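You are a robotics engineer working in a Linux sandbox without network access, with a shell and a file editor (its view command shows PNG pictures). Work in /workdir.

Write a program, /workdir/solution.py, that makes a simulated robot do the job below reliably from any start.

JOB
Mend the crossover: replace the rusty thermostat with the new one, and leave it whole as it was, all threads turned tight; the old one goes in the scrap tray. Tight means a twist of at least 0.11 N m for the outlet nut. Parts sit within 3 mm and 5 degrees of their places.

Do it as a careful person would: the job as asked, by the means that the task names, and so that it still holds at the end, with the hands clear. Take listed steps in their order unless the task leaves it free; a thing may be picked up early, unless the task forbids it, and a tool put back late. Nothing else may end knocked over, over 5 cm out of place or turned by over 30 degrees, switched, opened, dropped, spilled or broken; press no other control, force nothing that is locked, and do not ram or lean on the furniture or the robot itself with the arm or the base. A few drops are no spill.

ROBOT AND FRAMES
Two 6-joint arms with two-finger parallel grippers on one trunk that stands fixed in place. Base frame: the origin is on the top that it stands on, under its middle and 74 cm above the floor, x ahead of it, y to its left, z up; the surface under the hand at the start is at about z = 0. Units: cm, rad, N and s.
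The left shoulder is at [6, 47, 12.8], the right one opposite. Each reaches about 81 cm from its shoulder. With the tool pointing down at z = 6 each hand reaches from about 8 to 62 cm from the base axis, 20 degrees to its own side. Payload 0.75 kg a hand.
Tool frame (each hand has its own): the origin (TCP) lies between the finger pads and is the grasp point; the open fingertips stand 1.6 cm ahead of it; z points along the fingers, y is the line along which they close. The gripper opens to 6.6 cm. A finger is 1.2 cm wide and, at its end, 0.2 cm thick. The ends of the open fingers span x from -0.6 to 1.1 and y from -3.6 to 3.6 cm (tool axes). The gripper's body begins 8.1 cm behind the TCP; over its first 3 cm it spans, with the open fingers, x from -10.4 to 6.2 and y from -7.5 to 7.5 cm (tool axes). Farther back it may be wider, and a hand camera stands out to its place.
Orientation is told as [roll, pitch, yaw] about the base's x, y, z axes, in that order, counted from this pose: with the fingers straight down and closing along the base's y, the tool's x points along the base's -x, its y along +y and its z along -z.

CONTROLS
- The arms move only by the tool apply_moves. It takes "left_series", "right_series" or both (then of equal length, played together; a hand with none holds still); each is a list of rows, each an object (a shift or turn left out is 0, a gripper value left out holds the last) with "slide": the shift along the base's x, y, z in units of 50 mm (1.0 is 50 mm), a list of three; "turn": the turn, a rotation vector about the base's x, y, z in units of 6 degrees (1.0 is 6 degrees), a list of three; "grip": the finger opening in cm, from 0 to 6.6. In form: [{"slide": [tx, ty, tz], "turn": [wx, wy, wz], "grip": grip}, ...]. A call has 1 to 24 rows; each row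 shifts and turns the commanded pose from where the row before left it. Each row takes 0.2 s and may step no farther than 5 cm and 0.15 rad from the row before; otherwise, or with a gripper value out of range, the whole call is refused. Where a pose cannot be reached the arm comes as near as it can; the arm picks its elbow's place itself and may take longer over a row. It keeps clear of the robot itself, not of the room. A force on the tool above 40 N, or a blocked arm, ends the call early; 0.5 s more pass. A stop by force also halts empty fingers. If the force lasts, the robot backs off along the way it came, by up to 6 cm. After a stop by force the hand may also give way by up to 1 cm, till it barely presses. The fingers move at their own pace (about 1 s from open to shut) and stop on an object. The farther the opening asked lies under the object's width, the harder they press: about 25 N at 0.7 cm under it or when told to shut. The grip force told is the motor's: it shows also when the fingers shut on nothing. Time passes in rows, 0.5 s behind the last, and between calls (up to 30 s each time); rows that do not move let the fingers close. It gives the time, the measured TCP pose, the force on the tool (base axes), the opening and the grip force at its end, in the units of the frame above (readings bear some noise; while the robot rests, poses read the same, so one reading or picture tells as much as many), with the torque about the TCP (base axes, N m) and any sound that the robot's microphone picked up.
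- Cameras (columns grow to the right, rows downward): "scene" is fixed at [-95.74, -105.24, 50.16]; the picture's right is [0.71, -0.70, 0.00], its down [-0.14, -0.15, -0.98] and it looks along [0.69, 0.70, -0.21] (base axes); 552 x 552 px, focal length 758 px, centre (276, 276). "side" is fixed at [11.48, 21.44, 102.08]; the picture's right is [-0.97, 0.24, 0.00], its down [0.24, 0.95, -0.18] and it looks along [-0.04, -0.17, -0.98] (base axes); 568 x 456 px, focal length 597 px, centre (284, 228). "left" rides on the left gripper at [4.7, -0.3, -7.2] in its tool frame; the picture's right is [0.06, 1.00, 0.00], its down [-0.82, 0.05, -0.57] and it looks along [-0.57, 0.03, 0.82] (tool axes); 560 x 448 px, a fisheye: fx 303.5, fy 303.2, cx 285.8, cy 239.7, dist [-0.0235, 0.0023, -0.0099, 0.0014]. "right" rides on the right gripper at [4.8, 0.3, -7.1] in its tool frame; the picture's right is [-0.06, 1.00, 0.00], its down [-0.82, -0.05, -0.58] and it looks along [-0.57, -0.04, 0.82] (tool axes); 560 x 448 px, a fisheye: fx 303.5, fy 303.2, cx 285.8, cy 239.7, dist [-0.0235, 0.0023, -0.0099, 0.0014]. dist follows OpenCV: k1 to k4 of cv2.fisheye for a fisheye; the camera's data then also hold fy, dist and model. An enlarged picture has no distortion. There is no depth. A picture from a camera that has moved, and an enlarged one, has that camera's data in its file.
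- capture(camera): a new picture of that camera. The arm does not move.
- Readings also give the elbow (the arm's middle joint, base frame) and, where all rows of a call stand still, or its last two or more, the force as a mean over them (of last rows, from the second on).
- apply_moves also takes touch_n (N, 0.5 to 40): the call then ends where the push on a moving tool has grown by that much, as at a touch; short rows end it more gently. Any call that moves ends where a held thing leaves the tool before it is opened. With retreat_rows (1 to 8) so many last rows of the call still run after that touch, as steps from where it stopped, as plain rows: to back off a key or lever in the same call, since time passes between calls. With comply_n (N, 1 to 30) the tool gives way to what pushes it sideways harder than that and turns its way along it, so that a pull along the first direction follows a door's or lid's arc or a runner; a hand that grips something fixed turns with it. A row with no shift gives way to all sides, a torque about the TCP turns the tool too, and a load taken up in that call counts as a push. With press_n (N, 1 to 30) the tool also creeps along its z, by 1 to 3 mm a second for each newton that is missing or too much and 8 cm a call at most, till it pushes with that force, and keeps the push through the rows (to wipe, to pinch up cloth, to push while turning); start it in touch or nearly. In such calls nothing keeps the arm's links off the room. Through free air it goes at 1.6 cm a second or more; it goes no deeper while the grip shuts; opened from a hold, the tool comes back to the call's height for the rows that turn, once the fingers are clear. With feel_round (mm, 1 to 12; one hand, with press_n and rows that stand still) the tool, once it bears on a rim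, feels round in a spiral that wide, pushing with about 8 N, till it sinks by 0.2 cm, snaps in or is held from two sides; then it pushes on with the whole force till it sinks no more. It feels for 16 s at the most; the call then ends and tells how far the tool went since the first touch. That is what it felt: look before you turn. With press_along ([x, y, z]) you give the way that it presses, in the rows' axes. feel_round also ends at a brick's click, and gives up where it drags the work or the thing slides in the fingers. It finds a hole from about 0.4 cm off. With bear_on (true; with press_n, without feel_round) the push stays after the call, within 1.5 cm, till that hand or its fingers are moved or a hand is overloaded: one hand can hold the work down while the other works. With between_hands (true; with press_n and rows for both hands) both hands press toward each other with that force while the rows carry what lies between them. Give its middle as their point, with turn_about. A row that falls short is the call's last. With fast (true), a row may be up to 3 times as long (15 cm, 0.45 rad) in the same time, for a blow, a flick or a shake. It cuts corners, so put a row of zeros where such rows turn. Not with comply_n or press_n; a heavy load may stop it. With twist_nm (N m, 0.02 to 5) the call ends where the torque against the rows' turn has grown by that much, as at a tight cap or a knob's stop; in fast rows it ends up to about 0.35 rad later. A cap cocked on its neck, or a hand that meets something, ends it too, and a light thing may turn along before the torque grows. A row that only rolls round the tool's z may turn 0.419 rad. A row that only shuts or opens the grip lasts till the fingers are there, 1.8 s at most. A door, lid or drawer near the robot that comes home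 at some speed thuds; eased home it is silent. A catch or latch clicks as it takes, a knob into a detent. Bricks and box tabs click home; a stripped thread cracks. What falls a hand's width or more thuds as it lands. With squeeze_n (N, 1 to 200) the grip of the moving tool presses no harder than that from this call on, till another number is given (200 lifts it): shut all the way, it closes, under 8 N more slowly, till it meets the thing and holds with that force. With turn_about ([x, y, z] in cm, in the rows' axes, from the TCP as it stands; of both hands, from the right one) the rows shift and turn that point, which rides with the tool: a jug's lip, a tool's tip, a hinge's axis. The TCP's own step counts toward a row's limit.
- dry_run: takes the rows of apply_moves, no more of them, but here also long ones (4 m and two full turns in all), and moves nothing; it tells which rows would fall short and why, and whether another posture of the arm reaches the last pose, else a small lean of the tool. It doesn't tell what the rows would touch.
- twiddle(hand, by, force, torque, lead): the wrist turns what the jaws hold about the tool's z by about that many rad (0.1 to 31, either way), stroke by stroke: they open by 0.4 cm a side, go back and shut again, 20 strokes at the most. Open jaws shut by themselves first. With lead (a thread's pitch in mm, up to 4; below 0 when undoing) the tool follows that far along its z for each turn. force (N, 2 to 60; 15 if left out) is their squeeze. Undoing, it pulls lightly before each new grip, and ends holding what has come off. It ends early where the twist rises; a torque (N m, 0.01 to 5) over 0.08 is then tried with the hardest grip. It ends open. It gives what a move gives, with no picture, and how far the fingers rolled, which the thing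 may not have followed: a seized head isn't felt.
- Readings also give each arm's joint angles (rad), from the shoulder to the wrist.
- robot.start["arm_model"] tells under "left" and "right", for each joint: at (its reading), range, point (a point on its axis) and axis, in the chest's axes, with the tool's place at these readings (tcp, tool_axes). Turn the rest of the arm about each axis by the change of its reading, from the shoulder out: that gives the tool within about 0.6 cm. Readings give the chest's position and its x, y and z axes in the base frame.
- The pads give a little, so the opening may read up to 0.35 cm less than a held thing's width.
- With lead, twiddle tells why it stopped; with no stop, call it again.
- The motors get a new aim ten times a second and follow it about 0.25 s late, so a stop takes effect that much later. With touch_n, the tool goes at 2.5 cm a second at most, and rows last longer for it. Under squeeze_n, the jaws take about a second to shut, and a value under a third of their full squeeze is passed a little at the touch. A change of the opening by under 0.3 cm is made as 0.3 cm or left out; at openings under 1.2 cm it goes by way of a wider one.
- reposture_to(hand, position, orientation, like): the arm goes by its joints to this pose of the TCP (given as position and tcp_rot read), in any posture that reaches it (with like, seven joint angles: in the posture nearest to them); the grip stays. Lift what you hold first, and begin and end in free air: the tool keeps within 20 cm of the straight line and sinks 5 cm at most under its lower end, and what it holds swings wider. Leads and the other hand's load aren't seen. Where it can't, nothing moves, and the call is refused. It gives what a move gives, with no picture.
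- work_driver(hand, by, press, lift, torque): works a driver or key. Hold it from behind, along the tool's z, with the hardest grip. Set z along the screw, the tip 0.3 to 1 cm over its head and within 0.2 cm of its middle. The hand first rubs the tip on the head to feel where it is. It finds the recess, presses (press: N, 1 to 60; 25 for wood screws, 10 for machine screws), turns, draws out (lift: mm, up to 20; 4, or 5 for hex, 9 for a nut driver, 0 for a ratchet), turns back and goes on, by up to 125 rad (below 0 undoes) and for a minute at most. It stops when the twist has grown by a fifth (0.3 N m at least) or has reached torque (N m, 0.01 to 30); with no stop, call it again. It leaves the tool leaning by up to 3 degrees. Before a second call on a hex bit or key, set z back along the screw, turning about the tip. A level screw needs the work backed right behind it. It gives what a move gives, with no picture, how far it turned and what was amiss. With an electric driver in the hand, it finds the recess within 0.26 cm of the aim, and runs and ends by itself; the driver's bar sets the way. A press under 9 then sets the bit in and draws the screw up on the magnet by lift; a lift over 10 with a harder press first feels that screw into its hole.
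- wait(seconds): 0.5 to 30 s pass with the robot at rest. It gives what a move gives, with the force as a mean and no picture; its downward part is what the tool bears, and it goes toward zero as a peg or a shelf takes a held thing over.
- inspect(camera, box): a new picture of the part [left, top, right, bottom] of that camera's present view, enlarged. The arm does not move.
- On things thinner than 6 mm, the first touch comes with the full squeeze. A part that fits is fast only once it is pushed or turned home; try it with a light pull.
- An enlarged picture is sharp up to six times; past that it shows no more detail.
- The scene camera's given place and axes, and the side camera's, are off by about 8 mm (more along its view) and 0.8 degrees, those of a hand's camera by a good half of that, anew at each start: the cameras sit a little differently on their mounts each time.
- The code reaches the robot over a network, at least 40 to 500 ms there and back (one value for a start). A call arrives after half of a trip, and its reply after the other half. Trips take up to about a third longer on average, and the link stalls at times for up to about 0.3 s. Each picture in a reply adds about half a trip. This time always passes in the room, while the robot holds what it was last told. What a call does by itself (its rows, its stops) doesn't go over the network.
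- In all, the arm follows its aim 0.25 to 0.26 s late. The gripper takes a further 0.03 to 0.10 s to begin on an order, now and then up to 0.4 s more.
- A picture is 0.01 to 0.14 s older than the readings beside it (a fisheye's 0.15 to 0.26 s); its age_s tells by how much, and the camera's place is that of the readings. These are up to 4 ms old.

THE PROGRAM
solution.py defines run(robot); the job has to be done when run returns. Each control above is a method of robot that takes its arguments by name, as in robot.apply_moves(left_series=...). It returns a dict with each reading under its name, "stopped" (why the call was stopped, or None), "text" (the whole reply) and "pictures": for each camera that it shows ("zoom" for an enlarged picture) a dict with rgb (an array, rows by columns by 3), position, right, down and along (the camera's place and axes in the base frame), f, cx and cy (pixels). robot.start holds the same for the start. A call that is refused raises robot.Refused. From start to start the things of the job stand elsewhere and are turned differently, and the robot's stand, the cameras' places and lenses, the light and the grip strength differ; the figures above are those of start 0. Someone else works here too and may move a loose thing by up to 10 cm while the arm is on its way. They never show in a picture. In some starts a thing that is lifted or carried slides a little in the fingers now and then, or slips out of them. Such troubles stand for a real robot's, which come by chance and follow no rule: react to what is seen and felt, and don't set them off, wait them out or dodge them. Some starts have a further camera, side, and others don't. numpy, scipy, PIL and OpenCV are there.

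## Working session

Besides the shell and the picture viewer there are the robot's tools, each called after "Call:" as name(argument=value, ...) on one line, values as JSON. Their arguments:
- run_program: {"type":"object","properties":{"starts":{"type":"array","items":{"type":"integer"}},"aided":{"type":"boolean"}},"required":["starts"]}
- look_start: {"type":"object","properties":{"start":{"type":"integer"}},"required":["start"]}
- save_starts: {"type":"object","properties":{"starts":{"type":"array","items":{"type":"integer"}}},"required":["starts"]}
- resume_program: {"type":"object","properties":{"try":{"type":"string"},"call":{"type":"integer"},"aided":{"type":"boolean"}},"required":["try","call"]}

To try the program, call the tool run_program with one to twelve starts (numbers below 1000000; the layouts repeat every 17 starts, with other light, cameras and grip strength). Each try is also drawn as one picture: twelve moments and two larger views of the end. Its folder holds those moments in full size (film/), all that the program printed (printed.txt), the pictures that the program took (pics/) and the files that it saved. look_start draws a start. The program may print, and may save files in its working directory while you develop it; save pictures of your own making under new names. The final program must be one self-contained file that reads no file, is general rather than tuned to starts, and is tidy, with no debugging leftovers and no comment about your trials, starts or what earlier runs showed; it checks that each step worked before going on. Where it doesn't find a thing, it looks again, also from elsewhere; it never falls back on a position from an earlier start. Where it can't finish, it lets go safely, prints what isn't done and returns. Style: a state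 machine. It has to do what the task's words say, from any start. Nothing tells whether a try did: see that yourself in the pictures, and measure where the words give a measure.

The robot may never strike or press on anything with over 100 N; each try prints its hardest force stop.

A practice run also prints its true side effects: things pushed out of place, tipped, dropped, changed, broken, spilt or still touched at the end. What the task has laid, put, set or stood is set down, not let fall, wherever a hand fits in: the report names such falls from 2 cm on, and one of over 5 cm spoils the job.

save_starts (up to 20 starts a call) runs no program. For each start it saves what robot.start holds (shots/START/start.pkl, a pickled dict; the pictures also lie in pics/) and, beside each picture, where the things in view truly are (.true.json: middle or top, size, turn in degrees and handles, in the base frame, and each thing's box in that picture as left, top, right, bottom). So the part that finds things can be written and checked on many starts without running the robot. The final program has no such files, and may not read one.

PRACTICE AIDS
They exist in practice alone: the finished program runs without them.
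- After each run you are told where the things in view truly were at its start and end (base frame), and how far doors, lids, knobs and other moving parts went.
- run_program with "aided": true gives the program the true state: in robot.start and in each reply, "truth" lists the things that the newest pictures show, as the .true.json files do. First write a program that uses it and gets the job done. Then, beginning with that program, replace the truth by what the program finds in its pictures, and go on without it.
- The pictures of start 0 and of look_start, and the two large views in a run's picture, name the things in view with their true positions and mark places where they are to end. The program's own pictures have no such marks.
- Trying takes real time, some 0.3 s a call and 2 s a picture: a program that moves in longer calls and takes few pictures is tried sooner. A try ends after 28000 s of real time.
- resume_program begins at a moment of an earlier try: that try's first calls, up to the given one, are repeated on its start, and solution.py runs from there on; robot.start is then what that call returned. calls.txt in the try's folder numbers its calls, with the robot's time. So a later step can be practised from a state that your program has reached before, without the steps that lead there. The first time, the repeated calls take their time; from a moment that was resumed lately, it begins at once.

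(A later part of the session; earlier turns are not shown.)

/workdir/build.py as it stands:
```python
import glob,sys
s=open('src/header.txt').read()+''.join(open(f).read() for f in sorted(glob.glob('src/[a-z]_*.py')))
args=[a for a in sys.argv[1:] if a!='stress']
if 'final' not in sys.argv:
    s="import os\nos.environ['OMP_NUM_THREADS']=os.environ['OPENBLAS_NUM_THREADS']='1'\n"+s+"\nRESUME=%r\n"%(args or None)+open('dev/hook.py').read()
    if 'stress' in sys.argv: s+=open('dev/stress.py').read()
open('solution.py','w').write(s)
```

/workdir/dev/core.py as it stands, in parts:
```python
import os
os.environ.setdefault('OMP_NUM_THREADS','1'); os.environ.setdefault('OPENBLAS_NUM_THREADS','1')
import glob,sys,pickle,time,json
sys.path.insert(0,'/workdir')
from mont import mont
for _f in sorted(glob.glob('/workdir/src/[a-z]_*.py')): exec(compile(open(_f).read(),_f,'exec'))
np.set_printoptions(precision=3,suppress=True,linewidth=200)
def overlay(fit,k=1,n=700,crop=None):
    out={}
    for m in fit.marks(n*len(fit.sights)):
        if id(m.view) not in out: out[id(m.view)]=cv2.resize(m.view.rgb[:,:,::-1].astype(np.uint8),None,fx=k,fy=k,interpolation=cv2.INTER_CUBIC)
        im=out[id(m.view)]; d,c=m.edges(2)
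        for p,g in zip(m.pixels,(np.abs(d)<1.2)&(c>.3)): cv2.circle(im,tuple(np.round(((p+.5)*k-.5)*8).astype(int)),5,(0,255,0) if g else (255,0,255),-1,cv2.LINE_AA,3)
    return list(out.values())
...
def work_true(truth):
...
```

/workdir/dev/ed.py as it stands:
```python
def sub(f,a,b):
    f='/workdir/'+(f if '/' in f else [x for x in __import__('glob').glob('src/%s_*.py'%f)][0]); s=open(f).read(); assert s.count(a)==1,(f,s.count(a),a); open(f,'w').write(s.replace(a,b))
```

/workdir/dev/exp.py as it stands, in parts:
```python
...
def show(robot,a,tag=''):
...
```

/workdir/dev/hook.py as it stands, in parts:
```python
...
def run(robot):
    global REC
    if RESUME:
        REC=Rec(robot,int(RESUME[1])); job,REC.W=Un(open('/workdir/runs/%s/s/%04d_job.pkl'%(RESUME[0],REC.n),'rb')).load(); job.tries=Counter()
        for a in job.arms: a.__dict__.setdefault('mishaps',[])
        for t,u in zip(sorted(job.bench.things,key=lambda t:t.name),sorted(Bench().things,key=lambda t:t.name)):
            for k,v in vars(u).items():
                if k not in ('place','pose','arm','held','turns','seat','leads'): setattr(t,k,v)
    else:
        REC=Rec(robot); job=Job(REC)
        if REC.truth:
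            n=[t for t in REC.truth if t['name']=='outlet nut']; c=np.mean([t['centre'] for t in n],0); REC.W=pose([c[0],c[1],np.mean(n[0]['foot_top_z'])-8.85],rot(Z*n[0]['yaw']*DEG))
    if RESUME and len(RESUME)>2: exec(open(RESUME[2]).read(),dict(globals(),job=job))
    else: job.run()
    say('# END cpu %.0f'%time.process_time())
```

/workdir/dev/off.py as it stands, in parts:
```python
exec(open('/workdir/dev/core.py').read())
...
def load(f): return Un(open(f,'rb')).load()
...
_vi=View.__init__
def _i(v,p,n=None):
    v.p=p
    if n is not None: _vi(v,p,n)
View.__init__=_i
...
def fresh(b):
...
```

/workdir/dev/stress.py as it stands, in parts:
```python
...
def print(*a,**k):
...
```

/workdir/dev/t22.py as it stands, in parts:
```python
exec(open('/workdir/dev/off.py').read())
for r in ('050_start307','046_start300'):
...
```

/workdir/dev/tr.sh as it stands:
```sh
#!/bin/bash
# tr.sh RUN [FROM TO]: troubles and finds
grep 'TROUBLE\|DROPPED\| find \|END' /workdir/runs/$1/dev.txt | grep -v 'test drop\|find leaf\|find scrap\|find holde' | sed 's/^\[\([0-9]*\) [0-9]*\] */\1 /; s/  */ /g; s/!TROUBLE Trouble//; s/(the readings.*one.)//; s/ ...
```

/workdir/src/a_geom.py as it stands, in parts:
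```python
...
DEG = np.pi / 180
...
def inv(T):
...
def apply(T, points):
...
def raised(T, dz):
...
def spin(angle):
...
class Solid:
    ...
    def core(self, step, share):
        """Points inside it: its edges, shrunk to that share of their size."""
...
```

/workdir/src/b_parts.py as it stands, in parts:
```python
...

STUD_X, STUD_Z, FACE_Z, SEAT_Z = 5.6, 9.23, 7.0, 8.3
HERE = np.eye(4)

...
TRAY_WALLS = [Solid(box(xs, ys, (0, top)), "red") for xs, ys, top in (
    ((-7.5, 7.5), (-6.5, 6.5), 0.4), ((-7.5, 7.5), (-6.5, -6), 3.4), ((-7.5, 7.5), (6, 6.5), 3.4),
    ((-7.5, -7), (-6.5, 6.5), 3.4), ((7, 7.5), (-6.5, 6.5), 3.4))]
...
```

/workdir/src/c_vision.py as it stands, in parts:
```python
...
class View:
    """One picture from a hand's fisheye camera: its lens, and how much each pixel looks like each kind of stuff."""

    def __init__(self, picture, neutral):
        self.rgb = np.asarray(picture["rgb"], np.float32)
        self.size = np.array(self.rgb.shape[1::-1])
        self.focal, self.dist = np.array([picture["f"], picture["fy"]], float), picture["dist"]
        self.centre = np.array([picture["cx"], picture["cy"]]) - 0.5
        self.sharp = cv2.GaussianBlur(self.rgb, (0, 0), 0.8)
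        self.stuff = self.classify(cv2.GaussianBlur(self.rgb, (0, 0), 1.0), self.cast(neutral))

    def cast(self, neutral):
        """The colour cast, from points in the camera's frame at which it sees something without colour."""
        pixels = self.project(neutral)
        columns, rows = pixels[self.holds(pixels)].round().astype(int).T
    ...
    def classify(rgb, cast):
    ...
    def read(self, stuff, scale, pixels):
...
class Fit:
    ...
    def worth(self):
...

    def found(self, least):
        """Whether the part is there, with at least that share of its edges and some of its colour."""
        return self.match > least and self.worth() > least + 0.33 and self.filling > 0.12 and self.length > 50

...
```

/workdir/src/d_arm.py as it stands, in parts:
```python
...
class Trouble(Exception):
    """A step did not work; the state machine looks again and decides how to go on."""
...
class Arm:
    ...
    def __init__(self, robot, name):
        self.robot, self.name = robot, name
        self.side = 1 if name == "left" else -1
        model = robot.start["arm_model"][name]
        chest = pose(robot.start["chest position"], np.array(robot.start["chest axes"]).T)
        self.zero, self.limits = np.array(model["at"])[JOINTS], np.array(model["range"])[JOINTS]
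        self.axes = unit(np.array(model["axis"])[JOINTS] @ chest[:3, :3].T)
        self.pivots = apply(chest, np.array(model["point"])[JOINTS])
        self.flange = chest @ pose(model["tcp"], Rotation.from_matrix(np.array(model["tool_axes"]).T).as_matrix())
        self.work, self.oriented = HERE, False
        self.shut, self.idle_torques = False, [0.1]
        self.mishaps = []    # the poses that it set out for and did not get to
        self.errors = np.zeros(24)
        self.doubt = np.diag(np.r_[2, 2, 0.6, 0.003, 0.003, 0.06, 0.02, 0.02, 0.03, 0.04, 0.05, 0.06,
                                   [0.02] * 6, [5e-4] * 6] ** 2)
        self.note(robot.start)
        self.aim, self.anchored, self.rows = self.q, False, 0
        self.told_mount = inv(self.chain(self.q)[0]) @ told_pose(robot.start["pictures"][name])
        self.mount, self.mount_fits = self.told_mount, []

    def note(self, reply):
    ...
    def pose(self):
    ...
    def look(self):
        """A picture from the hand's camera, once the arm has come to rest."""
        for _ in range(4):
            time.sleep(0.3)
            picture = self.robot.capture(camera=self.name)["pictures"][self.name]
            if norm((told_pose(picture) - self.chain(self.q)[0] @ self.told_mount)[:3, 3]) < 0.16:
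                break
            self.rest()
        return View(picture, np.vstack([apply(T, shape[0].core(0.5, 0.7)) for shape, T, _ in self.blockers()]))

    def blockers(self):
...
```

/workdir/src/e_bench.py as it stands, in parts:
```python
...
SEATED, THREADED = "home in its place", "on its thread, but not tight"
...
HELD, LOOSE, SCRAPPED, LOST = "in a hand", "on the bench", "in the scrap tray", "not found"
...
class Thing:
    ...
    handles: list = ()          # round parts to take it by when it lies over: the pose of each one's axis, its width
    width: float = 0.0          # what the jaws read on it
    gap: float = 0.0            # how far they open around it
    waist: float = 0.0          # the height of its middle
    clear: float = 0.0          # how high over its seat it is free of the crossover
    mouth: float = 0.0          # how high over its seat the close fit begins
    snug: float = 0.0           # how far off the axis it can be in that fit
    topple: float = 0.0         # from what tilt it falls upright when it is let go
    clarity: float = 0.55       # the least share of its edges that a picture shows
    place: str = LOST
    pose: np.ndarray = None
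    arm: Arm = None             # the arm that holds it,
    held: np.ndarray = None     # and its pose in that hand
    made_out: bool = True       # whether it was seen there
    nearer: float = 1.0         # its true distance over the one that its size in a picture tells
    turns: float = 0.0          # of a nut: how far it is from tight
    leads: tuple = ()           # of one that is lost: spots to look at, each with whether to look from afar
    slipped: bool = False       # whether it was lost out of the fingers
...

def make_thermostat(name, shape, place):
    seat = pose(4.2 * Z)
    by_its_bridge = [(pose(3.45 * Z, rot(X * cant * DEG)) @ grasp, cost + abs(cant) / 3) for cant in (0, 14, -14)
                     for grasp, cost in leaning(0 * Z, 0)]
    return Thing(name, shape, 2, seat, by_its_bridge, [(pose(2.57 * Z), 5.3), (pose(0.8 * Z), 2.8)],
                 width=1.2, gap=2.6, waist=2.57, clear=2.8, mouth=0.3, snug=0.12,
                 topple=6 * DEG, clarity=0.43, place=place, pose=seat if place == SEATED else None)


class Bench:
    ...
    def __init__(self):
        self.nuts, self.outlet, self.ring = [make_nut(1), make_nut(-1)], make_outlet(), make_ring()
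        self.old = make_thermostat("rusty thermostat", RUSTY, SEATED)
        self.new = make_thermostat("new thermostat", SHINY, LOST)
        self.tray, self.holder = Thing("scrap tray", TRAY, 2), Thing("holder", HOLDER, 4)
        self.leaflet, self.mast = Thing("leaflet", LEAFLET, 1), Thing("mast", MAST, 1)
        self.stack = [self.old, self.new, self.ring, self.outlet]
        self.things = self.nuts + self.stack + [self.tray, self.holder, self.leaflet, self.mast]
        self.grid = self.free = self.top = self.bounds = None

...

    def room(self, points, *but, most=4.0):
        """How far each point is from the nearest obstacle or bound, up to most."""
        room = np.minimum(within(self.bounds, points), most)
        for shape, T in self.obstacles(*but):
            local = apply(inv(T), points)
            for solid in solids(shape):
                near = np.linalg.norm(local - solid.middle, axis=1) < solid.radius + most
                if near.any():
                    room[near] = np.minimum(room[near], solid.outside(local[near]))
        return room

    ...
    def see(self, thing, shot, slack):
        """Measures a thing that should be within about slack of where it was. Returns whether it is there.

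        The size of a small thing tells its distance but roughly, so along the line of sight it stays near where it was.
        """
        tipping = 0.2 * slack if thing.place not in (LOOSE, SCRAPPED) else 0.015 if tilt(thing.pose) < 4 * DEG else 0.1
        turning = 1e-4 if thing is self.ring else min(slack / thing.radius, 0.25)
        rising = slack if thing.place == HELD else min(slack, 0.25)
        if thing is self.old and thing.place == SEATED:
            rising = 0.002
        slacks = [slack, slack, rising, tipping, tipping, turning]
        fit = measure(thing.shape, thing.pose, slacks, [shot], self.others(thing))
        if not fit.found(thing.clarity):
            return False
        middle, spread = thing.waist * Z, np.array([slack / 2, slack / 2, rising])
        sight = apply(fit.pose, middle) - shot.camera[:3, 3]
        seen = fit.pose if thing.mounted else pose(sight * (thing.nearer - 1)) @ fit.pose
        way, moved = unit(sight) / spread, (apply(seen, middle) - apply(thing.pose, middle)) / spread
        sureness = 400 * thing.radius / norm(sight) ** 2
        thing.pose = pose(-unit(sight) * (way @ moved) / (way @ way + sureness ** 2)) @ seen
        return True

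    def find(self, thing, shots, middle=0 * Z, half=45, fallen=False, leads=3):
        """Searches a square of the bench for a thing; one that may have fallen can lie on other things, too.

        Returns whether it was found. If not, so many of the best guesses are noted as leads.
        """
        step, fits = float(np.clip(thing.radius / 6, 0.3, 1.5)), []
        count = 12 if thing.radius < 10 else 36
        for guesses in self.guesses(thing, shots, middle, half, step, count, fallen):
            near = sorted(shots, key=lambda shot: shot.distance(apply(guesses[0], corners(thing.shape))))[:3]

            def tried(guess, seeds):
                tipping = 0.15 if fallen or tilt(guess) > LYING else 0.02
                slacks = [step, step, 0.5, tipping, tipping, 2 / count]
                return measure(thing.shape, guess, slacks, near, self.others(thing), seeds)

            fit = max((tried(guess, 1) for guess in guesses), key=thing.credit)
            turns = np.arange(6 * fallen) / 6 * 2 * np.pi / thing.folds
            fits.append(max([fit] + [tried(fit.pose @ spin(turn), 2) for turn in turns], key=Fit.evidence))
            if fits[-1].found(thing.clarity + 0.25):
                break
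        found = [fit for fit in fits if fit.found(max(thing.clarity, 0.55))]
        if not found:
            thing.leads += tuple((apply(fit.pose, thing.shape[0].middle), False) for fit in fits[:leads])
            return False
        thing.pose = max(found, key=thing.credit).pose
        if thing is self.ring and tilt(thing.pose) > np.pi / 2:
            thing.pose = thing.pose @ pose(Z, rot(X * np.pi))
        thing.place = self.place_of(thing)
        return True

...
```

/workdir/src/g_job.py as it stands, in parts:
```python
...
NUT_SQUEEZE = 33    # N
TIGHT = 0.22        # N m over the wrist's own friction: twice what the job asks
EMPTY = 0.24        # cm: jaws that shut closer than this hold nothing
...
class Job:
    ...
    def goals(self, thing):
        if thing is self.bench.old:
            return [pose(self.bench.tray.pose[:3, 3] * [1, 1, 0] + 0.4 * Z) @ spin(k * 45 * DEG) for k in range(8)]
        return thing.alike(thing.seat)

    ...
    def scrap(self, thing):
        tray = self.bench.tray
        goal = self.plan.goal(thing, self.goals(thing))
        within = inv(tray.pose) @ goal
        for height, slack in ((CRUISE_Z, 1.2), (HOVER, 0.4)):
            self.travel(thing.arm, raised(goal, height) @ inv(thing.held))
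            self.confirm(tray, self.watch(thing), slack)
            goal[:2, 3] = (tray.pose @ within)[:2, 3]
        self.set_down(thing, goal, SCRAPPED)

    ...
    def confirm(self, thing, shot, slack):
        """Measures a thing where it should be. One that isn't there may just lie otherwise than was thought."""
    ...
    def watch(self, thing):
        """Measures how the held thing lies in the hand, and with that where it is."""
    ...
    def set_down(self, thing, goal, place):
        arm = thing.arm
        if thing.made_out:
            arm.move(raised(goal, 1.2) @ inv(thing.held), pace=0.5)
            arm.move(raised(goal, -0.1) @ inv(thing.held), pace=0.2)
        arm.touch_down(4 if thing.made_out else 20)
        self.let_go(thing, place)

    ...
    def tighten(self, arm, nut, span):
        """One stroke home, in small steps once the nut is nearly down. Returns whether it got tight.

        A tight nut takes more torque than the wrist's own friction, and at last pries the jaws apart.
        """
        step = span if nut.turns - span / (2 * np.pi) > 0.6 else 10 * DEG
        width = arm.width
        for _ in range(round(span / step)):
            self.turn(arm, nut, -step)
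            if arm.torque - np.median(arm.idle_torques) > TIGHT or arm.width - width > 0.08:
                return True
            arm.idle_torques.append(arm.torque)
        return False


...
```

```bash
cd /workdir && cat > /tmp/e.py <<'E'
exec(open('dev/ed.py').read())
sub('c','''    """One picture from a hand's fisheye camera: its lens, and how much each pixel looks like each kind of stuff."""

    def __init__(self, picture, neutral):''','''    """One picture from a hand's fisheye camera: its lens, and how much each pixel looks like each kind of stuff.

    The camera's colour cast is the median of what this picture and the earlier ones show.
    """

    def __init__(self, picture, neutral, casts):''')
sub('c','''        self.stuff = self.classify(cv2.GaussianBlur(self.rgb, (0, 0), 1.0), self.cast(neutral))
''','''        self.casts = casts + [self.cast(neutral)]
        self.stuff = self.classify(cv2.GaussianBlur(self.rgb, (0, 0), 1.0), np.median(self.casts, 0))
''')
sub('d','''        return View(picture, np.vstack([apply(T, shape[0].core(0.5, 0.7)) for shape, T, _ in self.blockers()]))
''','''        black = np.vstack([apply(T, shape[0].core(0.5, 0.7)) for shape, T, _ in self.blockers()])
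        view = View(picture, black, self.casts)
        self.casts = view.casts
        return view
''')
sub('d','''        self.mount, self.mount_fits = self.told_mount, []
''','''        self.mount, self.mount_fits, self.casts = self.told_mount, [], []
''')
sub('g','''TIGHT = 0.22        # N m over the wrist's own friction: twice what the job asks''','''TIGHT = 0.19        # N m over the wrist's own friction: well over what the job asks''')
sub('g','''> TIGHT or arm.width - width > 0.08:
                return True
''','''> TIGHT or arm.width - width > 0.065:
                return True
            if arm.width < width - 0.1:
                raise Trouble("the jaws slide off the nut")
''')
sub('g','''            goal[:2, 3] = (tray.pose @ within)[:2, 3]
''','''            goal[:3, 3] = np.maximum((tray.pose @ within)[:3, 3], [-np.inf, -np.inf, TRAY_FLOOR])
''')
sub('g','''            return [pose(self.bench.tray.pose[:3, 3] * [1, 1, 0] + 0.4 * Z) @ spin(k * 45 * DEG) for k in range(8)]
''','''            return [pose(self.bench.tray_floor()) @ spin(k * 45 * DEG) for k in range(8)]
''')
sub('g','''        within = inv(tray.pose) @ goal
''','')
sub('g','''            goal[:3, 3] = np.maximum((tray.pose @ within)[:3, 3], [-np.inf, -np.inf, TRAY_FLOOR])
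''','''            goal[:3, 3] = self.bench.tray_floor()
''')
sub('g','''        tray = self.bench.tray
        goal = self.plan.goal''','''        goal = self.plan.goal''')
sub('g','self.confirm(tray, self.watch(thing), slack)','self.confirm(self.bench.tray, self.watch(thing), slack)')
sub('e','''    def room(self, points, *but, most=4.0):''','''    def tray_floor(self):
        x, y, z = self.tray.pose[:3, 3]
        return np.array([x, y, max(z, 0) + FLOOR_Z])

    def room(self, points, *but, most=4.0):''')
sub('b','''STUD_X, STUD_Z, FACE_Z, SEAT_Z = 5.6, 9.23, 7.0, 8.3
''','''STUD_X, STUD_Z = 5.6, 9.23                  # the studs' ends
FACE_Z, SEAT_Z, FLOOR_Z = 7.0, 8.3, 0.4     # where the outlet, the nuts and the scrap come to lie
''')
sub('b','(-6.5, 6.5), 0.4)','(-6.5, 6.5), FLOOR_Z)')
sub('g','raised(goal, 1.2) @ inv(thing.held), pace=0.5','raised(goal, 1.7) @ inv(thing.held), pace=0.5')
sub('dev/off.py','''def _i(v,p,n=None):
    v.p=p
    if n is not None: _vi(v,p,n)''','''def _i(v,p,n=None,c=[]):
    v.p=p
    if n is not None: _vi(v,p,n,c)''')
sub('dev/hook.py',"a.__dict__.setdefault('mishaps',[])","a.__dict__.setdefault('casts',[])")
E
python3 /tmp/e.py; python3 build.py; python3 -c "import solution"
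```

```text
(no output)
```

Call:
run_program(starts=[314,315,316,317,318,319,320], aided=true)

```text
start 314: the program ran to its end; ended at 1280 s after 627 calls; force stops 0; side effects: none; picture: runs/051_start314/film.png
truly, at the start (base frame, cm): new thermostat middle [17.3, -20.3, 1.8], turned 155.0 degrees; water outlet middle [16.9, -1.4, 10.8], turned -78.0 degrees; outlet nut middle [15.2, 4.0, 8.3], turned -78.0 degrees; outlet nut middle [17.4, -7.0, 8.3], turned -78.0 degrees; scrap top [7.1, 26.2, -0.2], turned -78.0 degrees; thermostat leaflet middle [44.0, 15.4, 12.7], turned -83.0 degrees; thermostat holder middle [17.3, -28.8, 1.0], turned -78.0 degrees; scrap tray middle [7.1, 26.2, 1.1], turned -78.0 degrees
truly, at the end (base frame, cm): new thermostat middle [16.3, -1.4, 6.0], turned -79.0 degrees; water outlet middle [16.9, -1.3, 10.8], turned -79.0 degrees; outlet nut middle [15.2, 4.0, 8.3], turned -29.0 degrees; outlet nut middle [17.4, -7.0, 8.3], turned -89.0 degrees; rusty thermostat middle [7.1, 26.1, 2.2], turned -78.0 degrees; scrap top [7.1, 26.2, -0.2], turned -78.0 degrees; thermostat holder middle [17.3, -28.8, 1.0], turned -78.0 degrees; thermostat leaflet middle [44.0, 15.4, 12.7], turned -83.0 degrees; scrap tray middle [7.1, 26.2, 1.1], turned -78.0 degrees
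Done: the new thermostat is in, both nuts are tight, the old one is in the tray.

start 315: the program ran to its end; ended at 1166 s after 624 calls; force stops 0; side effects: none; picture: runs/051_start315/film.png
truly, at the start (base frame, cm): new thermostat middle [26.4, 31.9, 1.9], turned -158.0 degrees; water outlet middle [14.4, -1.1, 10.8], turned 98.0 degrees; outlet nut middle [15.7, -6.6, 8.3], turned 98.0 degrees; outlet nut middle [14.2, 4.5, 8.3], turned 98.0 degrees; scrap top [22.4, -29.3, -0.1], turned 98.0 degrees; scrap tray middle [22.4, -29.3, 1.2], turned 98.0 degrees; thermostat holder middle [15.7, 26.3, 1.1], turned 98.0 degrees
truly, at the end (base frame, cm): new thermostat middle [14.9, -1.1, 6.1], turned -84.0 degrees; water outlet middle [14.4, -1.2, 10.8], turned 98.0 degrees; outlet nut middle [15.7, -6.6, 8.3], turned 149.0 degrees; outlet nut middle [14.2, 4.5, 8.3], turned 88.0 degrees; rusty thermostat middle [22.5, -29.3, 2.3], turned 100.0 degrees; scrap top [22.4, -29.3, -0.1], turned 98.0 degrees; scrap tray middle [22.4, -29.3, 1.2], turned 98.0 degrees; thermostat holder middle [15.7, 26.3, 1.1], turned 98.0 degrees
Done: the new thermostat is in, both nuts are tight, the old one is in the tray.

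start 316: the program ran to its end; ended at 1102 s after 608 calls; force stops 0; side effects: none; picture: runs/051_start316/film.png
truly, at the start (base frame, cm): new thermostat middle [25.6, -23.3, 1.8], turned -132.0 degrees; water outlet middle [19.9, -0.6, 10.8], turned -86.0 degrees; outlet nut middle [19.0, 4.9, 8.3], turned -86.0 degrees; outlet nut middle [19.7, -6.2, 8.3], turned -86.0 degrees; scrap top [14.0, 28.1, -0.2], turned -86.0 degrees; thermostat leaflet middle [45.4, -1.9, 12.7], turned -77.0 degrees; thermostat holder middle [16.6, -27.9, 1.0], turned -86.0 degrees; scrap tray middle [14.0, 28.1, 1.1], turned -86.0 degrees
truly, at the end (base frame, cm): new thermostat middle [19.4, -0.7, 6.0], turned -86.0 degrees; water outlet middle [20.0, -0.6, 10.8], turned -86.0 degrees; outlet nut middle [19.0, 4.9, 8.3], turned -93.0 degrees; outlet nut middle [19.7, -6.2, 8.3], turned 146.0 degrees; rusty thermostat middle [14.1, 28.0, 2.2], turned -86.0 degrees; scrap top [14.0, 28.1, -0.2], turned -86.0 degrees; thermostat holder middle [16.6, -27.9, 1.0], turned -86.0 degrees; scrap tray middle [14.0, 28.1, 1.1], turned -86.0 degrees; thermostat leaflet middle [45.4, -1.9, 12.7], turned -77.0 degrees
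Done: the new thermostat is in, both nuts are tight, the old one is in the tray.

start 317: the program ran to its end; ended at 1170 s after 658 calls; force stops 0; side effects: none; picture: runs/051_start317/film.png
truly, at the start (base frame, cm): new thermostat middle [26.4, -23.5, 1.8], turned 15.0 degrees; water outlet middle [18.5, -2.1, 10.7], turned -84.0 degrees; outlet nut middle [17.3, 3.4, 8.2], turned -84.0 degrees; outlet nut middle [18.4, -7.8, 8.2], turned -84.0 degrees; scrap top [11.6, 26.3, -0.2], turned -84.0 degrees; thermostat leaflet middle [40.6, 3.5, 12.6], turned -78.0 degrees; thermostat holder middle [16.0, -29.5, 1.0], turned -84.0 degrees; scrap tray middle [11.6, 26.3, 1.1], turned -84.0 degrees
truly, at the end (base frame, cm): new thermostat middle [17.9, -2.2, 6.0], turned 95.0 degrees; water outlet middle [18.5, -2.1, 10.7], turned -84.0 degrees; outlet nut middle [17.3, 3.4, 8.2], turned 146.0 degrees; outlet nut middle [18.4, -7.8, 8.2], turned -97.0 degrees; rusty thermostat middle [11.6, 26.3, 2.2], turned -83.0 degrees; scrap top [11.6, 26.3, -0.2], turned -84.0 degrees; thermostat holder middle [16.0, -29.5, 1.0], turned -84.0 degrees; scrap tray middle [11.6, 26.3, 1.1], turned -84.0 degrees; thermostat leaflet middle [40.6, 3.5, 12.6], turned -78.0 degrees
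Done: the new thermostat is in, both nuts are tight, the old one is in the tray.

start 318: the program ran to its end; ended at 1420 s after 707 calls; force stops 0; side effects: none; picture: runs/051_start318/film.png
truly, at the start (base frame, cm): new thermostat middle [25.1, -28.7, 1.7], turned 50.0 degrees; water outlet middle [20.1, -3.9, 10.6], turned -94.0 degrees; outlet nut middle [19.9, 1.8, 8.1], turned -94.0 degrees; outlet nut middle [19.1, -9.4, 8.1], turned -94.0 degrees; scrap top [18.1, 25.4, -0.3], turned -94.0 degrees; thermostat leaflet middle [46.2, 1.4, 12.5], turned -75.0 degrees; thermostat holder middle [13.1, -30.4, 0.9], turned -94.0 degrees; scrap tray middle [18.1, 25.4, 1.0], turned -94.0 degrees
truly, at the end (base frame, cm): new thermostat middle [19.6, -3.8, 5.9], turned 87.0 degrees; water outlet middle [20.1, -3.9, 10.6], turned -95.0 degrees; outlet nut middle [19.9, 1.8, 8.1], turned 17.0 degrees; outlet nut middle [19.1, -9.4, 8.1], turned 137.0 degrees; rusty thermostat middle [18.2, 25.3, 2.1], turned -92.0 degrees; scrap top [18.1, 25.4, -0.3], turned -94.0 degrees; thermostat holder middle [13.1, -30.4, 0.9], turned -94.0 degrees; scrap tray middle [18.1, 25.4, 1.0], turned -94.0 degrees; thermostat leaflet middle [46.2, 1.4, 12.5], turned -75.0 degrees
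unscrew: the outlet nut is not where it was
take: the seal ring is not where it was
fit: the nut has not caught its thread
Done: the new thermostat is in, both nuts are tight, the old one is in the tray.

start 319: the program ran to its end; ended at 1229 s after 674 calls; force stops 0; side effects: none; picture: runs/051_start319/film.png
truly, at the start (base frame, cm): new thermostat middle [3.5, -11.5, 1.8], turned -92.0 degrees; water outlet middle [17.1, -2.7, 10.7], turned -84.0 degrees; outlet nut middle [15.9, 2.8, 8.2], turned -84.0 degrees; outlet nut middle [17.1, -8.3, 8.2], turned -84.0 degrees; scrap top [10.1, 25.7, -0.2], turned -84.0 degrees; thermostat leaflet middle [44.3, -9.5, 12.6], turned -96.0 degrees; thermostat holder middle [14.8, -30.1, 1.0], turned -84.0 degrees; scrap tray middle [10.1, 25.7, 1.1], turned -84.0 degrees
truly, at the end (base frame, cm): new thermostat middle [16.5, -2.7, 6.0], turned -81.0 degrees; water outlet middle [17.1, -2.8, 10.7], turned -84.0 degrees; outlet nut middle [15.9, 2.8, 8.2], turned 23.0 degrees; outlet nut middle [17.1, -8.3, 8.2], turned -96.0 degrees; rusty thermostat middle [10.1, 25.6, 2.2], turned -83.0 degrees; scrap top [10.1, 25.6, -0.2], turned -84.0 degrees; thermostat holder middle [14.8, -30.1, 1.0], turned -84.0 degrees; scrap tray middle [10.1, 25.6, 1.1], turned -84.0 degrees; thermostat leaflet middle [44.3, -9.5, 12.6], turned -96.0 degrees
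take: the outlet nut is not where it was
check: the jaws slide off the nut
Done: the new thermostat is in, both nuts are tight, the old one is in the tray.

start 320: the program ran to its end; ended at 1232 s after 634 calls; force stops 0; side effects: none; picture: runs/051_start320/film.png
truly, at the start (base frame, cm): new thermostat middle [30.1, 19.2, 2.0], turned -130.0 degrees; water outlet middle [16.6, 8.4, 10.9], turned 83.0 degrees; outlet nut middle [16.5, 2.8, 8.5], turned 83.0 degrees; outlet nut middle [17.8, 13.9, 8.5], turned 83.0 degrees; scrap top [17.2, -20.8, 0.0], turned 83.0 degrees; thermostat holder middle [24.7, 34.7, 1.2], turned 83.0 degrees; scrap tray middle [17.2, -20.8, 1.3], turned 83.0 degrees
truly, at the end (base frame, cm): new thermostat middle [17.2, 8.3, 6.2], turned -99.0 degrees; water outlet middle [16.6, 8.4, 10.9], turned 83.0 degrees; outlet nut middle [16.5, 2.8, 8.5], turned -44.0 degrees; outlet nut middle [17.8, 13.9, 8.5], turned 132.0 degrees; rusty thermostat middle [17.4, -20.6, 2.4], turned 83.0 degrees; scrap top [17.2, -20.8, 0.0], turned 83.0 degrees; thermostat holder middle [24.7, 34.7, 1.2], turned 83.0 degrees; scrap tray middle [17.2, -20.8, 1.3], turned 83.0 degrees
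Done: the new thermostat is in, both nuts are tight, the old one is in the tray.
```

```bash
cd /workdir && grep -h UNSEEN runs/051_*/dev.txt | sed 's/  */ /g' | cut -c1-140; n=$(grep -m1 'slide off' runs/051_start319/dev.txt | sed 's/^\[\([0-9]*\).*/\1/'); grep -v ' loc ' runs/051_start319/dev.txt | sed 's/  */ /g' | awk -v n=$n '{gsub(/\[/,"",$1); if($1+0>=n-24&&$1+0<=n+50) print}' | cut -c1-110; bash dev/tr.sh 051_start318 | head -4
```

```text
[32 84] ! UNSEEN outle seated [-5.59 0.01 8.24] y29 t[-0.3 -0.2] m0.93 l0.79 | T (-5.6 0.0 8.3) y0 t0
[329 702] ! UNSEEN seal loose [-13.22 -13.8 -0.09] y-0 t[-0.1 0.1] m0.05 l0.13 
[364 701] ! UNSEEN outle loose [ 4.84 12.13 -0.34] y31 t[-0.5 0.2] m0.00 l0.06 | T (13.7 12.6 -0.0) y0 t0
611 1110] sink -0.19 [0.11 0.04 0.17] F [-2 4 -4] [ 0 2 -1]
613 1114] align 2 [-0.02 0.09 -0.02]
614 1114] grip l 1.22 29.8 tip [-5.66 0.06 8.81]
615 1115] roll -10 w 1.22 lag 1.31 tq 0.23 [-5.61 0.07 8.81]
616 1116] roll -10 w 1.27 lag 1.51 tq 0.30 [-5.58 0.03 8.81]
619 1119] see outle threaded [-5.58 0. 8.28] y138 t[0.2 0.3] m0.91 l1.18 | T (-5.6 -0.0 8.3) y107 t0
619 1119] # check 1 cpu 83
619 1119] # screw outlet nut 1 cpu 83
623 1135] see outle seated [ 5.57 -0. 8.26] y82 t[-0.3 -1.1] m0.88 l1.01 | T (5.6 0.0 8.3) y-9 t0
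626 1138] see outle seated [ 5.58 -0. 8.26] y83 t[-1. -1.1] m0.91 l1.01 | T (5.6 0.0 8.3) y-9 t0
627 1140] align 0 [-0.06 0.05 -0.13]
628 1141] grip r 1.22 30.2 tip [5.54 0.05 8.7 ]
629 1142] roll -10 w 1.24 lag 1.19 tq 0.25 [5.46 0.01 8.7 ]
630 1143] roll -10 w 1.27 lag 1.10 tq 0.23 [5.44 0.19 8.7 ]
631 1143] roll -10 w 0.78 lag 0.28 tq -0.06 [5.33 0.72 8.71]
631 1143] !TROUBLE Trouble('the jaws slide off the nut') ['screw', 'tighten']
631 1143] !TROUBLE Trouble('the jaws slide off the nut') ['check', 'screw', 'tighten']
631 1143] # recover right 1 cpu 84
632 1144] # check 2 cpu 84
632 1144] # screw outlet nut 1 cpu 84
636 1150] see outle seated [ 5.58 -0.01 8.31] y78 t[-0.8 -0.7] m0.93 l1.07 | T (5.6 0.0 8.3) y-10 t0
638 1152] see outle seated [ 5.58 -0.01 8.28] y81 t[-0.5 -0.5] m0.91 l1.03 | T (5.6 0.0 8.3) y-10 t0
640 1156] align 1 [-0.08 -0.02 -0.05]
641 1157] grip r 1.22 29.8 tip [ 5.52 -0.02 8.78]
642 1158] roll -10 w 1.24 lag 1.71 tq 0.33 [ 5.52 -0.02 8.78]
646 1161] see outle seated [ 5.56 -0.01 8.27] y78 t[-0.3 -0.8] m0.92 l1.05 | T (5.6 0.0 8.3) y-12 t0
646 1161] # screw outlet nut 1 cpu 85
651 1178] see outle seated [-5.62 -0.03 8.3 ] y136 t[0.2 0.4] m0.89 l1.25 | T (-5.6 -0.0 8.3) y107 t0
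654 1181] see outle seated [-5.62 -0.03 8.28] y137 t[0.4 1. ] m0.88 l1.15 | T (-5.6 -0.0 8.3) y107 t0
656 1186] align 1 [ 0.06 0.06 -0.15]
657 1187] grip l 1.19 29.6 tip [-5.6 0. 8.68]
658 1188] roll -10 w 1.27 lag 1.90 tq 0.30 [-5.55 -0.03 8.68]
661 1190] see outle seated [-5.6 -0.02 8.27] y137 t[0.5 0.7] m0.87 l1.19 | T (-5.6 -0.0 8.3) y107 t0
666 1208] see water seated [ 0.06 -0. 6.92] y-0 t[-0.1 -0.5] m0.88 l0.91 | T (0.1 0.6 7.0) y0 t0
672 1222] see rusty scrapped [-28.92 -3.43 0.49] y-0 t[0.2 0. ] m0.79 l0.94 | T (-28.9 -3.4 0.4) y1 t0
672 1222] # recover left 0 cpu 89
673 1227] # recover right 0 cpu 89
674 1229] # END cpu 90
26 find new t True [24.63 7.38 0.29] y145 t[-0.4 -0.3] 11s | T (24.4 7.3 0.0) y144 t0
32 (the outlet nut is not where it was) [unscrew, take_stand, close_in, confirm]
42 find outle True [-5.65 0.03 8.43] y30 t[ 2.6 -1.7] 10s | T (-5.6 0.0 8.3) y0 t0
329 find seal False [([-12., -12., 0.]), ([-12., -12., 0.])] 0s 
```

```bash
cd /workdir && cat > dev/t22.py <<'E'
exec(open('/workdir/dev/off.py').read())
_m=measure
ALL=[]
def measure(*a,**k):
    f=_m(*a,**k); ALL.append(f); return f
for r,n in (('051_start318',32),):
    b,thing,shot,slack=load('/workdir/runs/%s/s/%04d_see.pkl'%(r,n)); fresh(b); b.see(thing,shot,slack); f=ALL[-1]
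    print(f.filling,f.length,np.round(shot.view.casts,2))
    v=shot.view; cv2.imwrite('/workdir/v/m.png',np.hstack([v.rgb[:,:,::-1],np.dstack([v.stuff['brass']*255]*3)]).astype(np.uint8))
E
python3 dev/t22.py
```

```text
0.06368889659643173 260.13801970143936 [[ 0.02 -0.02 -0.  ]
 [ 0.02 -0.02  0.  ]
 [ 0.03 -0.01 -0.02]
 [ 0.04 -0.01 -0.02]
 [ 0.   -0.02  0.02]
 [-0.   -0.02  0.03]]
```

View /workdir/v/m.png

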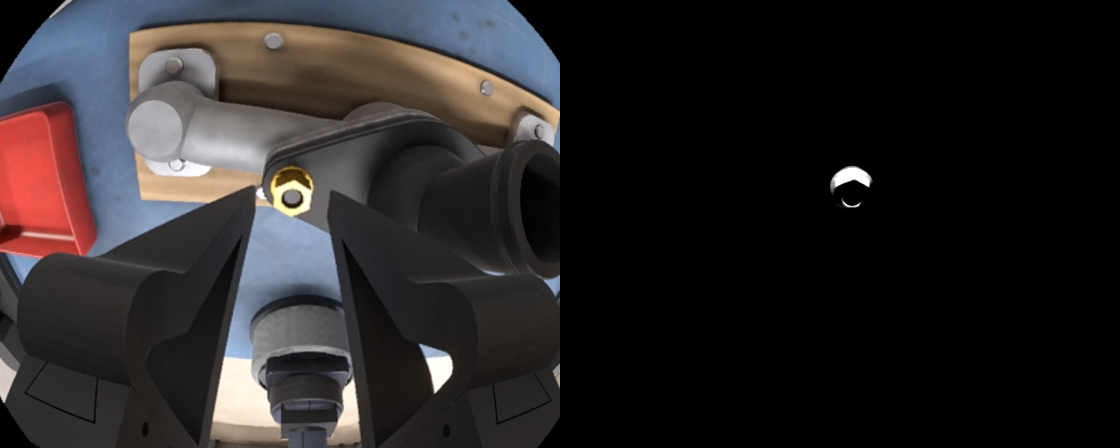

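```bash
cd /workdir && cat > /tmp/e.py <<'E'
exec(open('dev/ed.py').read())
sub('c','''    def found(self, least):
        """Whether the part is there, with at least that share of its edges and some of its colour."""
        return self.match > least and self.worth() > least + 0.33 and self.filling > 0.12 and self.length > 50''','''    def found(self, edges, colour):
        """Whether the part is there, with at least these shares of its edges and of its colour."""
        return self.match > edges and self.worth() > edges + 0.33 and self.filling >= colour and self.length > 50''')
sub('e','''    clarity: float = 0.55       # the least share of its edges that a picture shows
''','''    clarity: float = 0.55       # the least share of its edges that a picture shows,
    colour: float = 0.0         # and of its colour, which glare takes from shiny things
''')
sub('e','fit.found(thing.clarity):','fit.found(thing.clarity, thing.colour):')
sub('e','found(thing.clarity + 0.25)','found(thing.clarity + 0.25, thing.colour)')
sub('e','found(max(thing.clarity, 0.55))','found(max(thing.clarity, 0.55), thing.colour)')
sub('e','''def make_thermostat(name, shape, place):
    seat = pose(4.2 * Z)
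''','''def make_thermostat(name, shape, place, colour):
    seat = pose(4.2 * Z)
''')
sub('e','''clarity=0.43, place=place''','''clarity=0.43, colour=colour, place=place''')
sub('e','RUSTY, SEATED)','RUSTY, SEATED, colour=0.05)')
sub('e','SHINY, LOST)','SHINY, LOST, colour=0.0)')
E
python3 /tmp/e.py; python3 build.py; python3 -c "import solution"
```

```text
(no output)
```

Call:
run_program(starts=[321,322,323,324,325,326,327], aided=true)

```text
start 321: the program ran to its end; ended at 1229 s after 641 calls; force stops 0; side effects: none; picture: runs/052_start321/film.png
truly, at the start (base frame, cm): new thermostat middle [25.2, -21.7, 2.0], turned -10.0 degrees; water outlet middle [17.6, -3.8, 10.9], turned -86.0 degrees; outlet nut middle [16.6, 1.8, 8.5], turned -86.0 degrees; outlet nut middle [17.4, -9.4, 8.5], turned -86.0 degrees; scrap top [11.4, 24.9, 0.0], turned -86.0 degrees; thermostat leaflet middle [45.2, -5.2, 12.9], turned -78.0 degrees; thermostat holder middle [14.4, -31.1, 1.2], turned -86.0 degrees; scrap tray middle [11.4, 24.9, 1.3], turned -86.0 degrees
truly, at the end (base frame, cm): new thermostat middle [17.0, -3.8, 6.2], turned 93.0 degrees; water outlet middle [17.6, -3.7, 10.9], turned -86.0 degrees; outlet nut middle [16.6, 1.8, 8.5], turned 29.0 degrees; outlet nut middle [17.4, -9.4, 8.5], turned 147.0 degrees; rusty thermostat middle [11.6, 24.8, 2.4], turned -84.0 degrees; scrap top [11.4, 24.8, 0.0], turned -86.0 degrees; thermostat holder middle [14.4, -31.1, 1.2], turned -86.0 degrees; scrap tray middle [11.4, 24.8, 1.3], turned -86.0 degrees; thermostat leaflet middle [45.2, -5.2, 12.9], turned -78.0 degrees
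Done: the new thermostat is in, both nuts are tight, the old one is in the tray.

start 322: the program ran to its end; ended at 1673 s after 768 calls; force stops 0; side effects: none; picture: runs/052_start322/film.png
truly, at the start (base frame, cm): new thermostat middle [18.0, 27.7, 1.7], turned -87.0 degrees; water outlet middle [12.5, -0.6, 10.8], turned 99.0 degrees; outlet nut middle [14.0, -6.0, 8.3], turned 99.0 degrees; outlet nut middle [12.2, 5.0, 8.3], turned 99.0 degrees; scrap top [21.1, -28.6, -0.1], turned 99.0 degrees; thermostat holder middle [22.4, 20.5, 1.1], turned 136.0 degrees; scrap tray middle [21.1, -28.6, 1.2], turned 99.0 degrees
truly, at the end (base frame, cm): new thermostat middle [13.1, -0.6, 6.1], turned 97.0 degrees; water outlet middle [12.6, -0.6, 10.8], turned 99.0 degrees; outlet nut middle [14.0, -6.0, 8.3], turned -147.0 degrees; outlet nut middle [12.2, 5.0, 8.3], turned -92.0 degrees; rusty thermostat middle [21.2, -28.6, 2.3], turned 100.0 degrees; scrap top [21.1, -28.6, -0.1], turned 99.0 degrees; scrap tray middle [21.1, -28.6, 1.2], turned 99.0 degrees; thermostat holder middle [22.4, 20.5, 1.1], turned 136.0 degrees
fit: the outlet nut has slid in the fingers
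Done: the new thermostat is in, both nuts are tight, the old one is in the tray.

start 323: the program ran to its end; ended at 1231 s after 641 calls; force stops 0; side effects: none; picture: runs/052_start323/film.png
truly, at the start (base frame, cm): new thermostat middle [5.1, -14.9, 1.4], turned 15.0 degrees; water outlet middle [20.5, -2.5, 10.4], turned -92.0 degrees; outlet nut middle [20.1, 3.1, 7.9], turned -92.0 degrees; outlet nut middle [19.7, -8.1, 7.9], turned -92.0 degrees; scrap top [17.5, 26.6, -0.6], turned -92.0 degrees; thermostat leaflet middle [47.2, -6.9, 12.3], turned -102.0 degrees; thermostat holder middle [14.4, -29.3, 0.6], turned -92.0 degrees; scrap tray middle [17.5, 26.6, 0.7], turned -92.0 degrees
truly, at the end (base frame, cm): new thermostat middle [19.9, -2.5, 5.6], turned 87.0 degrees; water outlet middle [20.5, -2.6, 10.4], turned -92.0 degrees; outlet nut middle [20.1, 3.1, 7.9], turned 20.0 degrees; outlet nut middle [19.7, -8.1, 7.9], turned 141.0 degrees; rusty thermostat middle [17.7, 26.4, 1.8], turned -91.0 degrees; scrap top [17.5, 26.6, -0.6], turned -92.0 degrees; thermostat holder middle [14.4, -29.3, 0.6], turned -92.0 degrees; scrap tray middle [17.5, 26.6, 0.7], turned -92.0 degrees; thermostat leaflet middle [47.2, -6.9, 12.3], turned -102.0 degrees
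Done: the new thermostat is in, both nuts are tight, the old one is in the tray.

start 324: the program ran to its end; ended at 1224 s after 653 calls; force stops 0; side effects: none; picture: runs/052_start324/film.png
truly, at the start (base frame, cm): new thermostat middle [25.1, -34.3, 1.6], turned 67.0 degrees; water outlet middle [15.8, -4.6, 10.6], turned -92.0 degrees; outlet nut middle [15.4, 1.0, 8.1], turned -92.0 degrees; outlet nut middle [15.1, -10.2, 8.1], turned -92.0 degrees; scrap top [12.6, 24.5, -0.4], turned -92.0 degrees; thermostat leaflet middle [36.1, -4.0, 12.5], turned -91.0 degrees; thermostat holder middle [10.0, -31.4, 0.8], turned -92.0 degrees; scrap tray middle [12.6, 24.5, 0.9], turned -92.0 degrees
truly, at the end (base frame, cm): new thermostat middle [15.3, -4.5, 5.8], turned 87.0 degrees; water outlet middle [15.9, -4.5, 10.6], turned -92.0 degrees; outlet nut middle [15.4, 1.0, 8.1], turned -119.0 degrees; outlet nut middle [15.1, -10.2, 8.1], turned 139.0 degrees; rusty thermostat middle [12.7, 24.4, 2.0], turned -90.0 degrees; scrap top [12.6, 24.5, -0.4], turned -92.0 degrees; thermostat holder middle [10.0, -31.4, 0.8], turned -92.0 degrees; scrap tray middle [12.6, 24.5, 0.9], turned -92.0 degrees; thermostat leaflet middle [36.1, -4.0, 12.5], turned -91.0 degrees
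Done: the new thermostat is in, both nuts are tight, the old one is in the tray.

start 325: the program ran to its end; ended at 1259 s after 692 calls; force stops 0; side effects: none; picture: runs/052_start325/film.png
truly, at the start (base frame, cm): new thermostat middle [18.8, -18.9, 1.8], turned 95.0 degrees; water outlet middle [20.2, -0.5, 10.7], turned -88.0 degrees; outlet nut middle [19.4, 5.0, 8.2], turned -88.0 degrees; outlet nut middle [19.9, -6.2, 8.2], turned -88.0 degrees; scrap top [15.1, 28.3, -0.2], turned -88.0 degrees; thermostat leaflet middle [47.6, -6.6, 12.6], turned -75.0 degrees; thermostat holder middle [16.2, -27.7, 1.0], turned -88.0 degrees; scrap tray middle [15.1, 28.3, 1.1], turned -88.0 degrees
truly, at the end (base frame, cm): new thermostat middle [19.7, -0.6, 6.0], turned 92.0 degrees; water outlet middle [20.3, -0.6, 10.7], turned -88.0 degrees; outlet nut middle [19.4, 5.0, 8.2], turned -39.0 degrees; outlet nut middle [19.9, -6.2, 8.2], turned 142.0 degrees; rusty thermostat middle [15.1, 28.2, 2.2], turned -86.0 degrees; scrap top [15.1, 28.3, -0.2], turned -88.0 degrees; thermostat holder middle [16.2, -27.7, 1.0], turned -88.0 degrees; scrap tray middle [15.1, 28.3, 1.1], turned -88.0 degrees; thermostat leaflet middle [47.6, -6.6, 12.6], turned -75.0 degrees
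take: the new thermostat is not where it was
Done: the new thermostat is in, both nuts are tight, the old one is in the tray.

start 326: the program ran to its end; ended at 1242 s after 647 calls; force stops 1, the hardest at 40 N; side effects: none; picture: runs/052_start326/film.png
truly, at the start (base frame, cm): new thermostat middle [21.1, -22.0, 2.1], turned 154.0 degrees; water outlet middle [17.1, -3.9, 11.0], turned -94.0 degrees; outlet nut middle [16.9, 1.7, 8.5], turned -94.0 degrees; outlet nut middle [16.1, -9.5, 8.5], turned -94.0 degrees; scrap top [15.1, 25.3, 0.1], turned -94.0 degrees; thermostat leaflet middle [45.3, -5.4, 12.9], turned -101.0 degrees; thermostat holder middle [10.1, -30.5, 1.3], turned -94.0 degrees; scrap tray middle [15.1, 25.3, 1.4], turned -94.0 degrees
truly, at the end (base frame, cm): new thermostat middle [16.5, -3.9, 6.3], turned -95.0 degrees; water outlet middle [17.1, -3.9, 11.0], turned -94.0 degrees; outlet nut middle [16.9, 1.7, 8.5], turned 16.0 degrees; outlet nut middle [16.1, -9.5, 8.5], turned -102.0 degrees; rusty thermostat middle [15.2, 25.3, 2.5], turned -93.0 degrees; scrap top [15.1, 25.3, 0.1], turned -94.0 degrees; scrap tray middle [15.1, 25.3, 1.4], turned -94.0 degrees; thermostat holder middle [10.1, -30.5, 1.3], turned -94.0 degrees; thermostat leaflet middle [45.3, -5.4, 12.9], turned -101.0 degrees
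Done: the new thermostat is in, both nuts are tight, the old one is in the tray.

start 327: the program ran to its end; ended at 1631 s after 811 calls; force stops 1, the hardest at 40 N; side effects: none; picture: runs/052_start327/film.png
truly, at the start (base frame, cm): new thermostat middle [17.9, -17.6, 1.7], turned -25.0 degrees; water outlet middle [16.5, 0.4, 10.6], turned -76.0 degrees; outlet nut middle [14.7, 5.7, 8.1], turned -76.0 degrees; outlet nut middle [17.3, -5.2, 8.1], turned -76.0 degrees; scrap top [5.8, 27.6, -0.3], turned -76.0 degrees; thermostat leaflet middle [43.0, 17.8, 12.6], turned -69.0 degrees; thermostat holder middle [17.9, -27.0, 0.9], turned -76.0 degrees; scrap tray middle [5.8, 27.6, 1.0], turned -76.0 degrees
truly, at the end (base frame, cm): new thermostat middle [16.0, 0.3, 5.9], turned 103.0 degrees; water outlet middle [16.6, 0.5, 10.6], turned -76.0 degrees; outlet nut middle [14.7, 5.7, 8.1], turned -146.0 degrees; outlet nut middle [17.3, -5.2, 8.1], turned -91.0 degrees; rusty thermostat middle [5.8, 27.5, 2.1], turned -121.0 degrees; scrap top [5.8, 27.6, -0.3], turned -76.0 degrees; thermostat holder middle [17.9, -27.0, 0.9], turned -76.0 degrees; thermostat leaflet middle [43.0, 17.8, 12.6], turned -69.0 degrees; scrap tray middle [5.8, 27.6, 1.0], turned -76.0 degrees
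take: the new thermostat is not where it was
screw: stopped in row 1 (right hand): the held thing left the tool; the commanded pose is now the measured one
fit: stopped in row 2 (left hand): the held thing left the tool; the commanded pose is now the measured one
search: the outlet nut was not found
search: the outlet nut was not found
take: the outlet nut is not where it was
Done: the new thermostat is in, both nuts are tight, the old one is in the tray.
```

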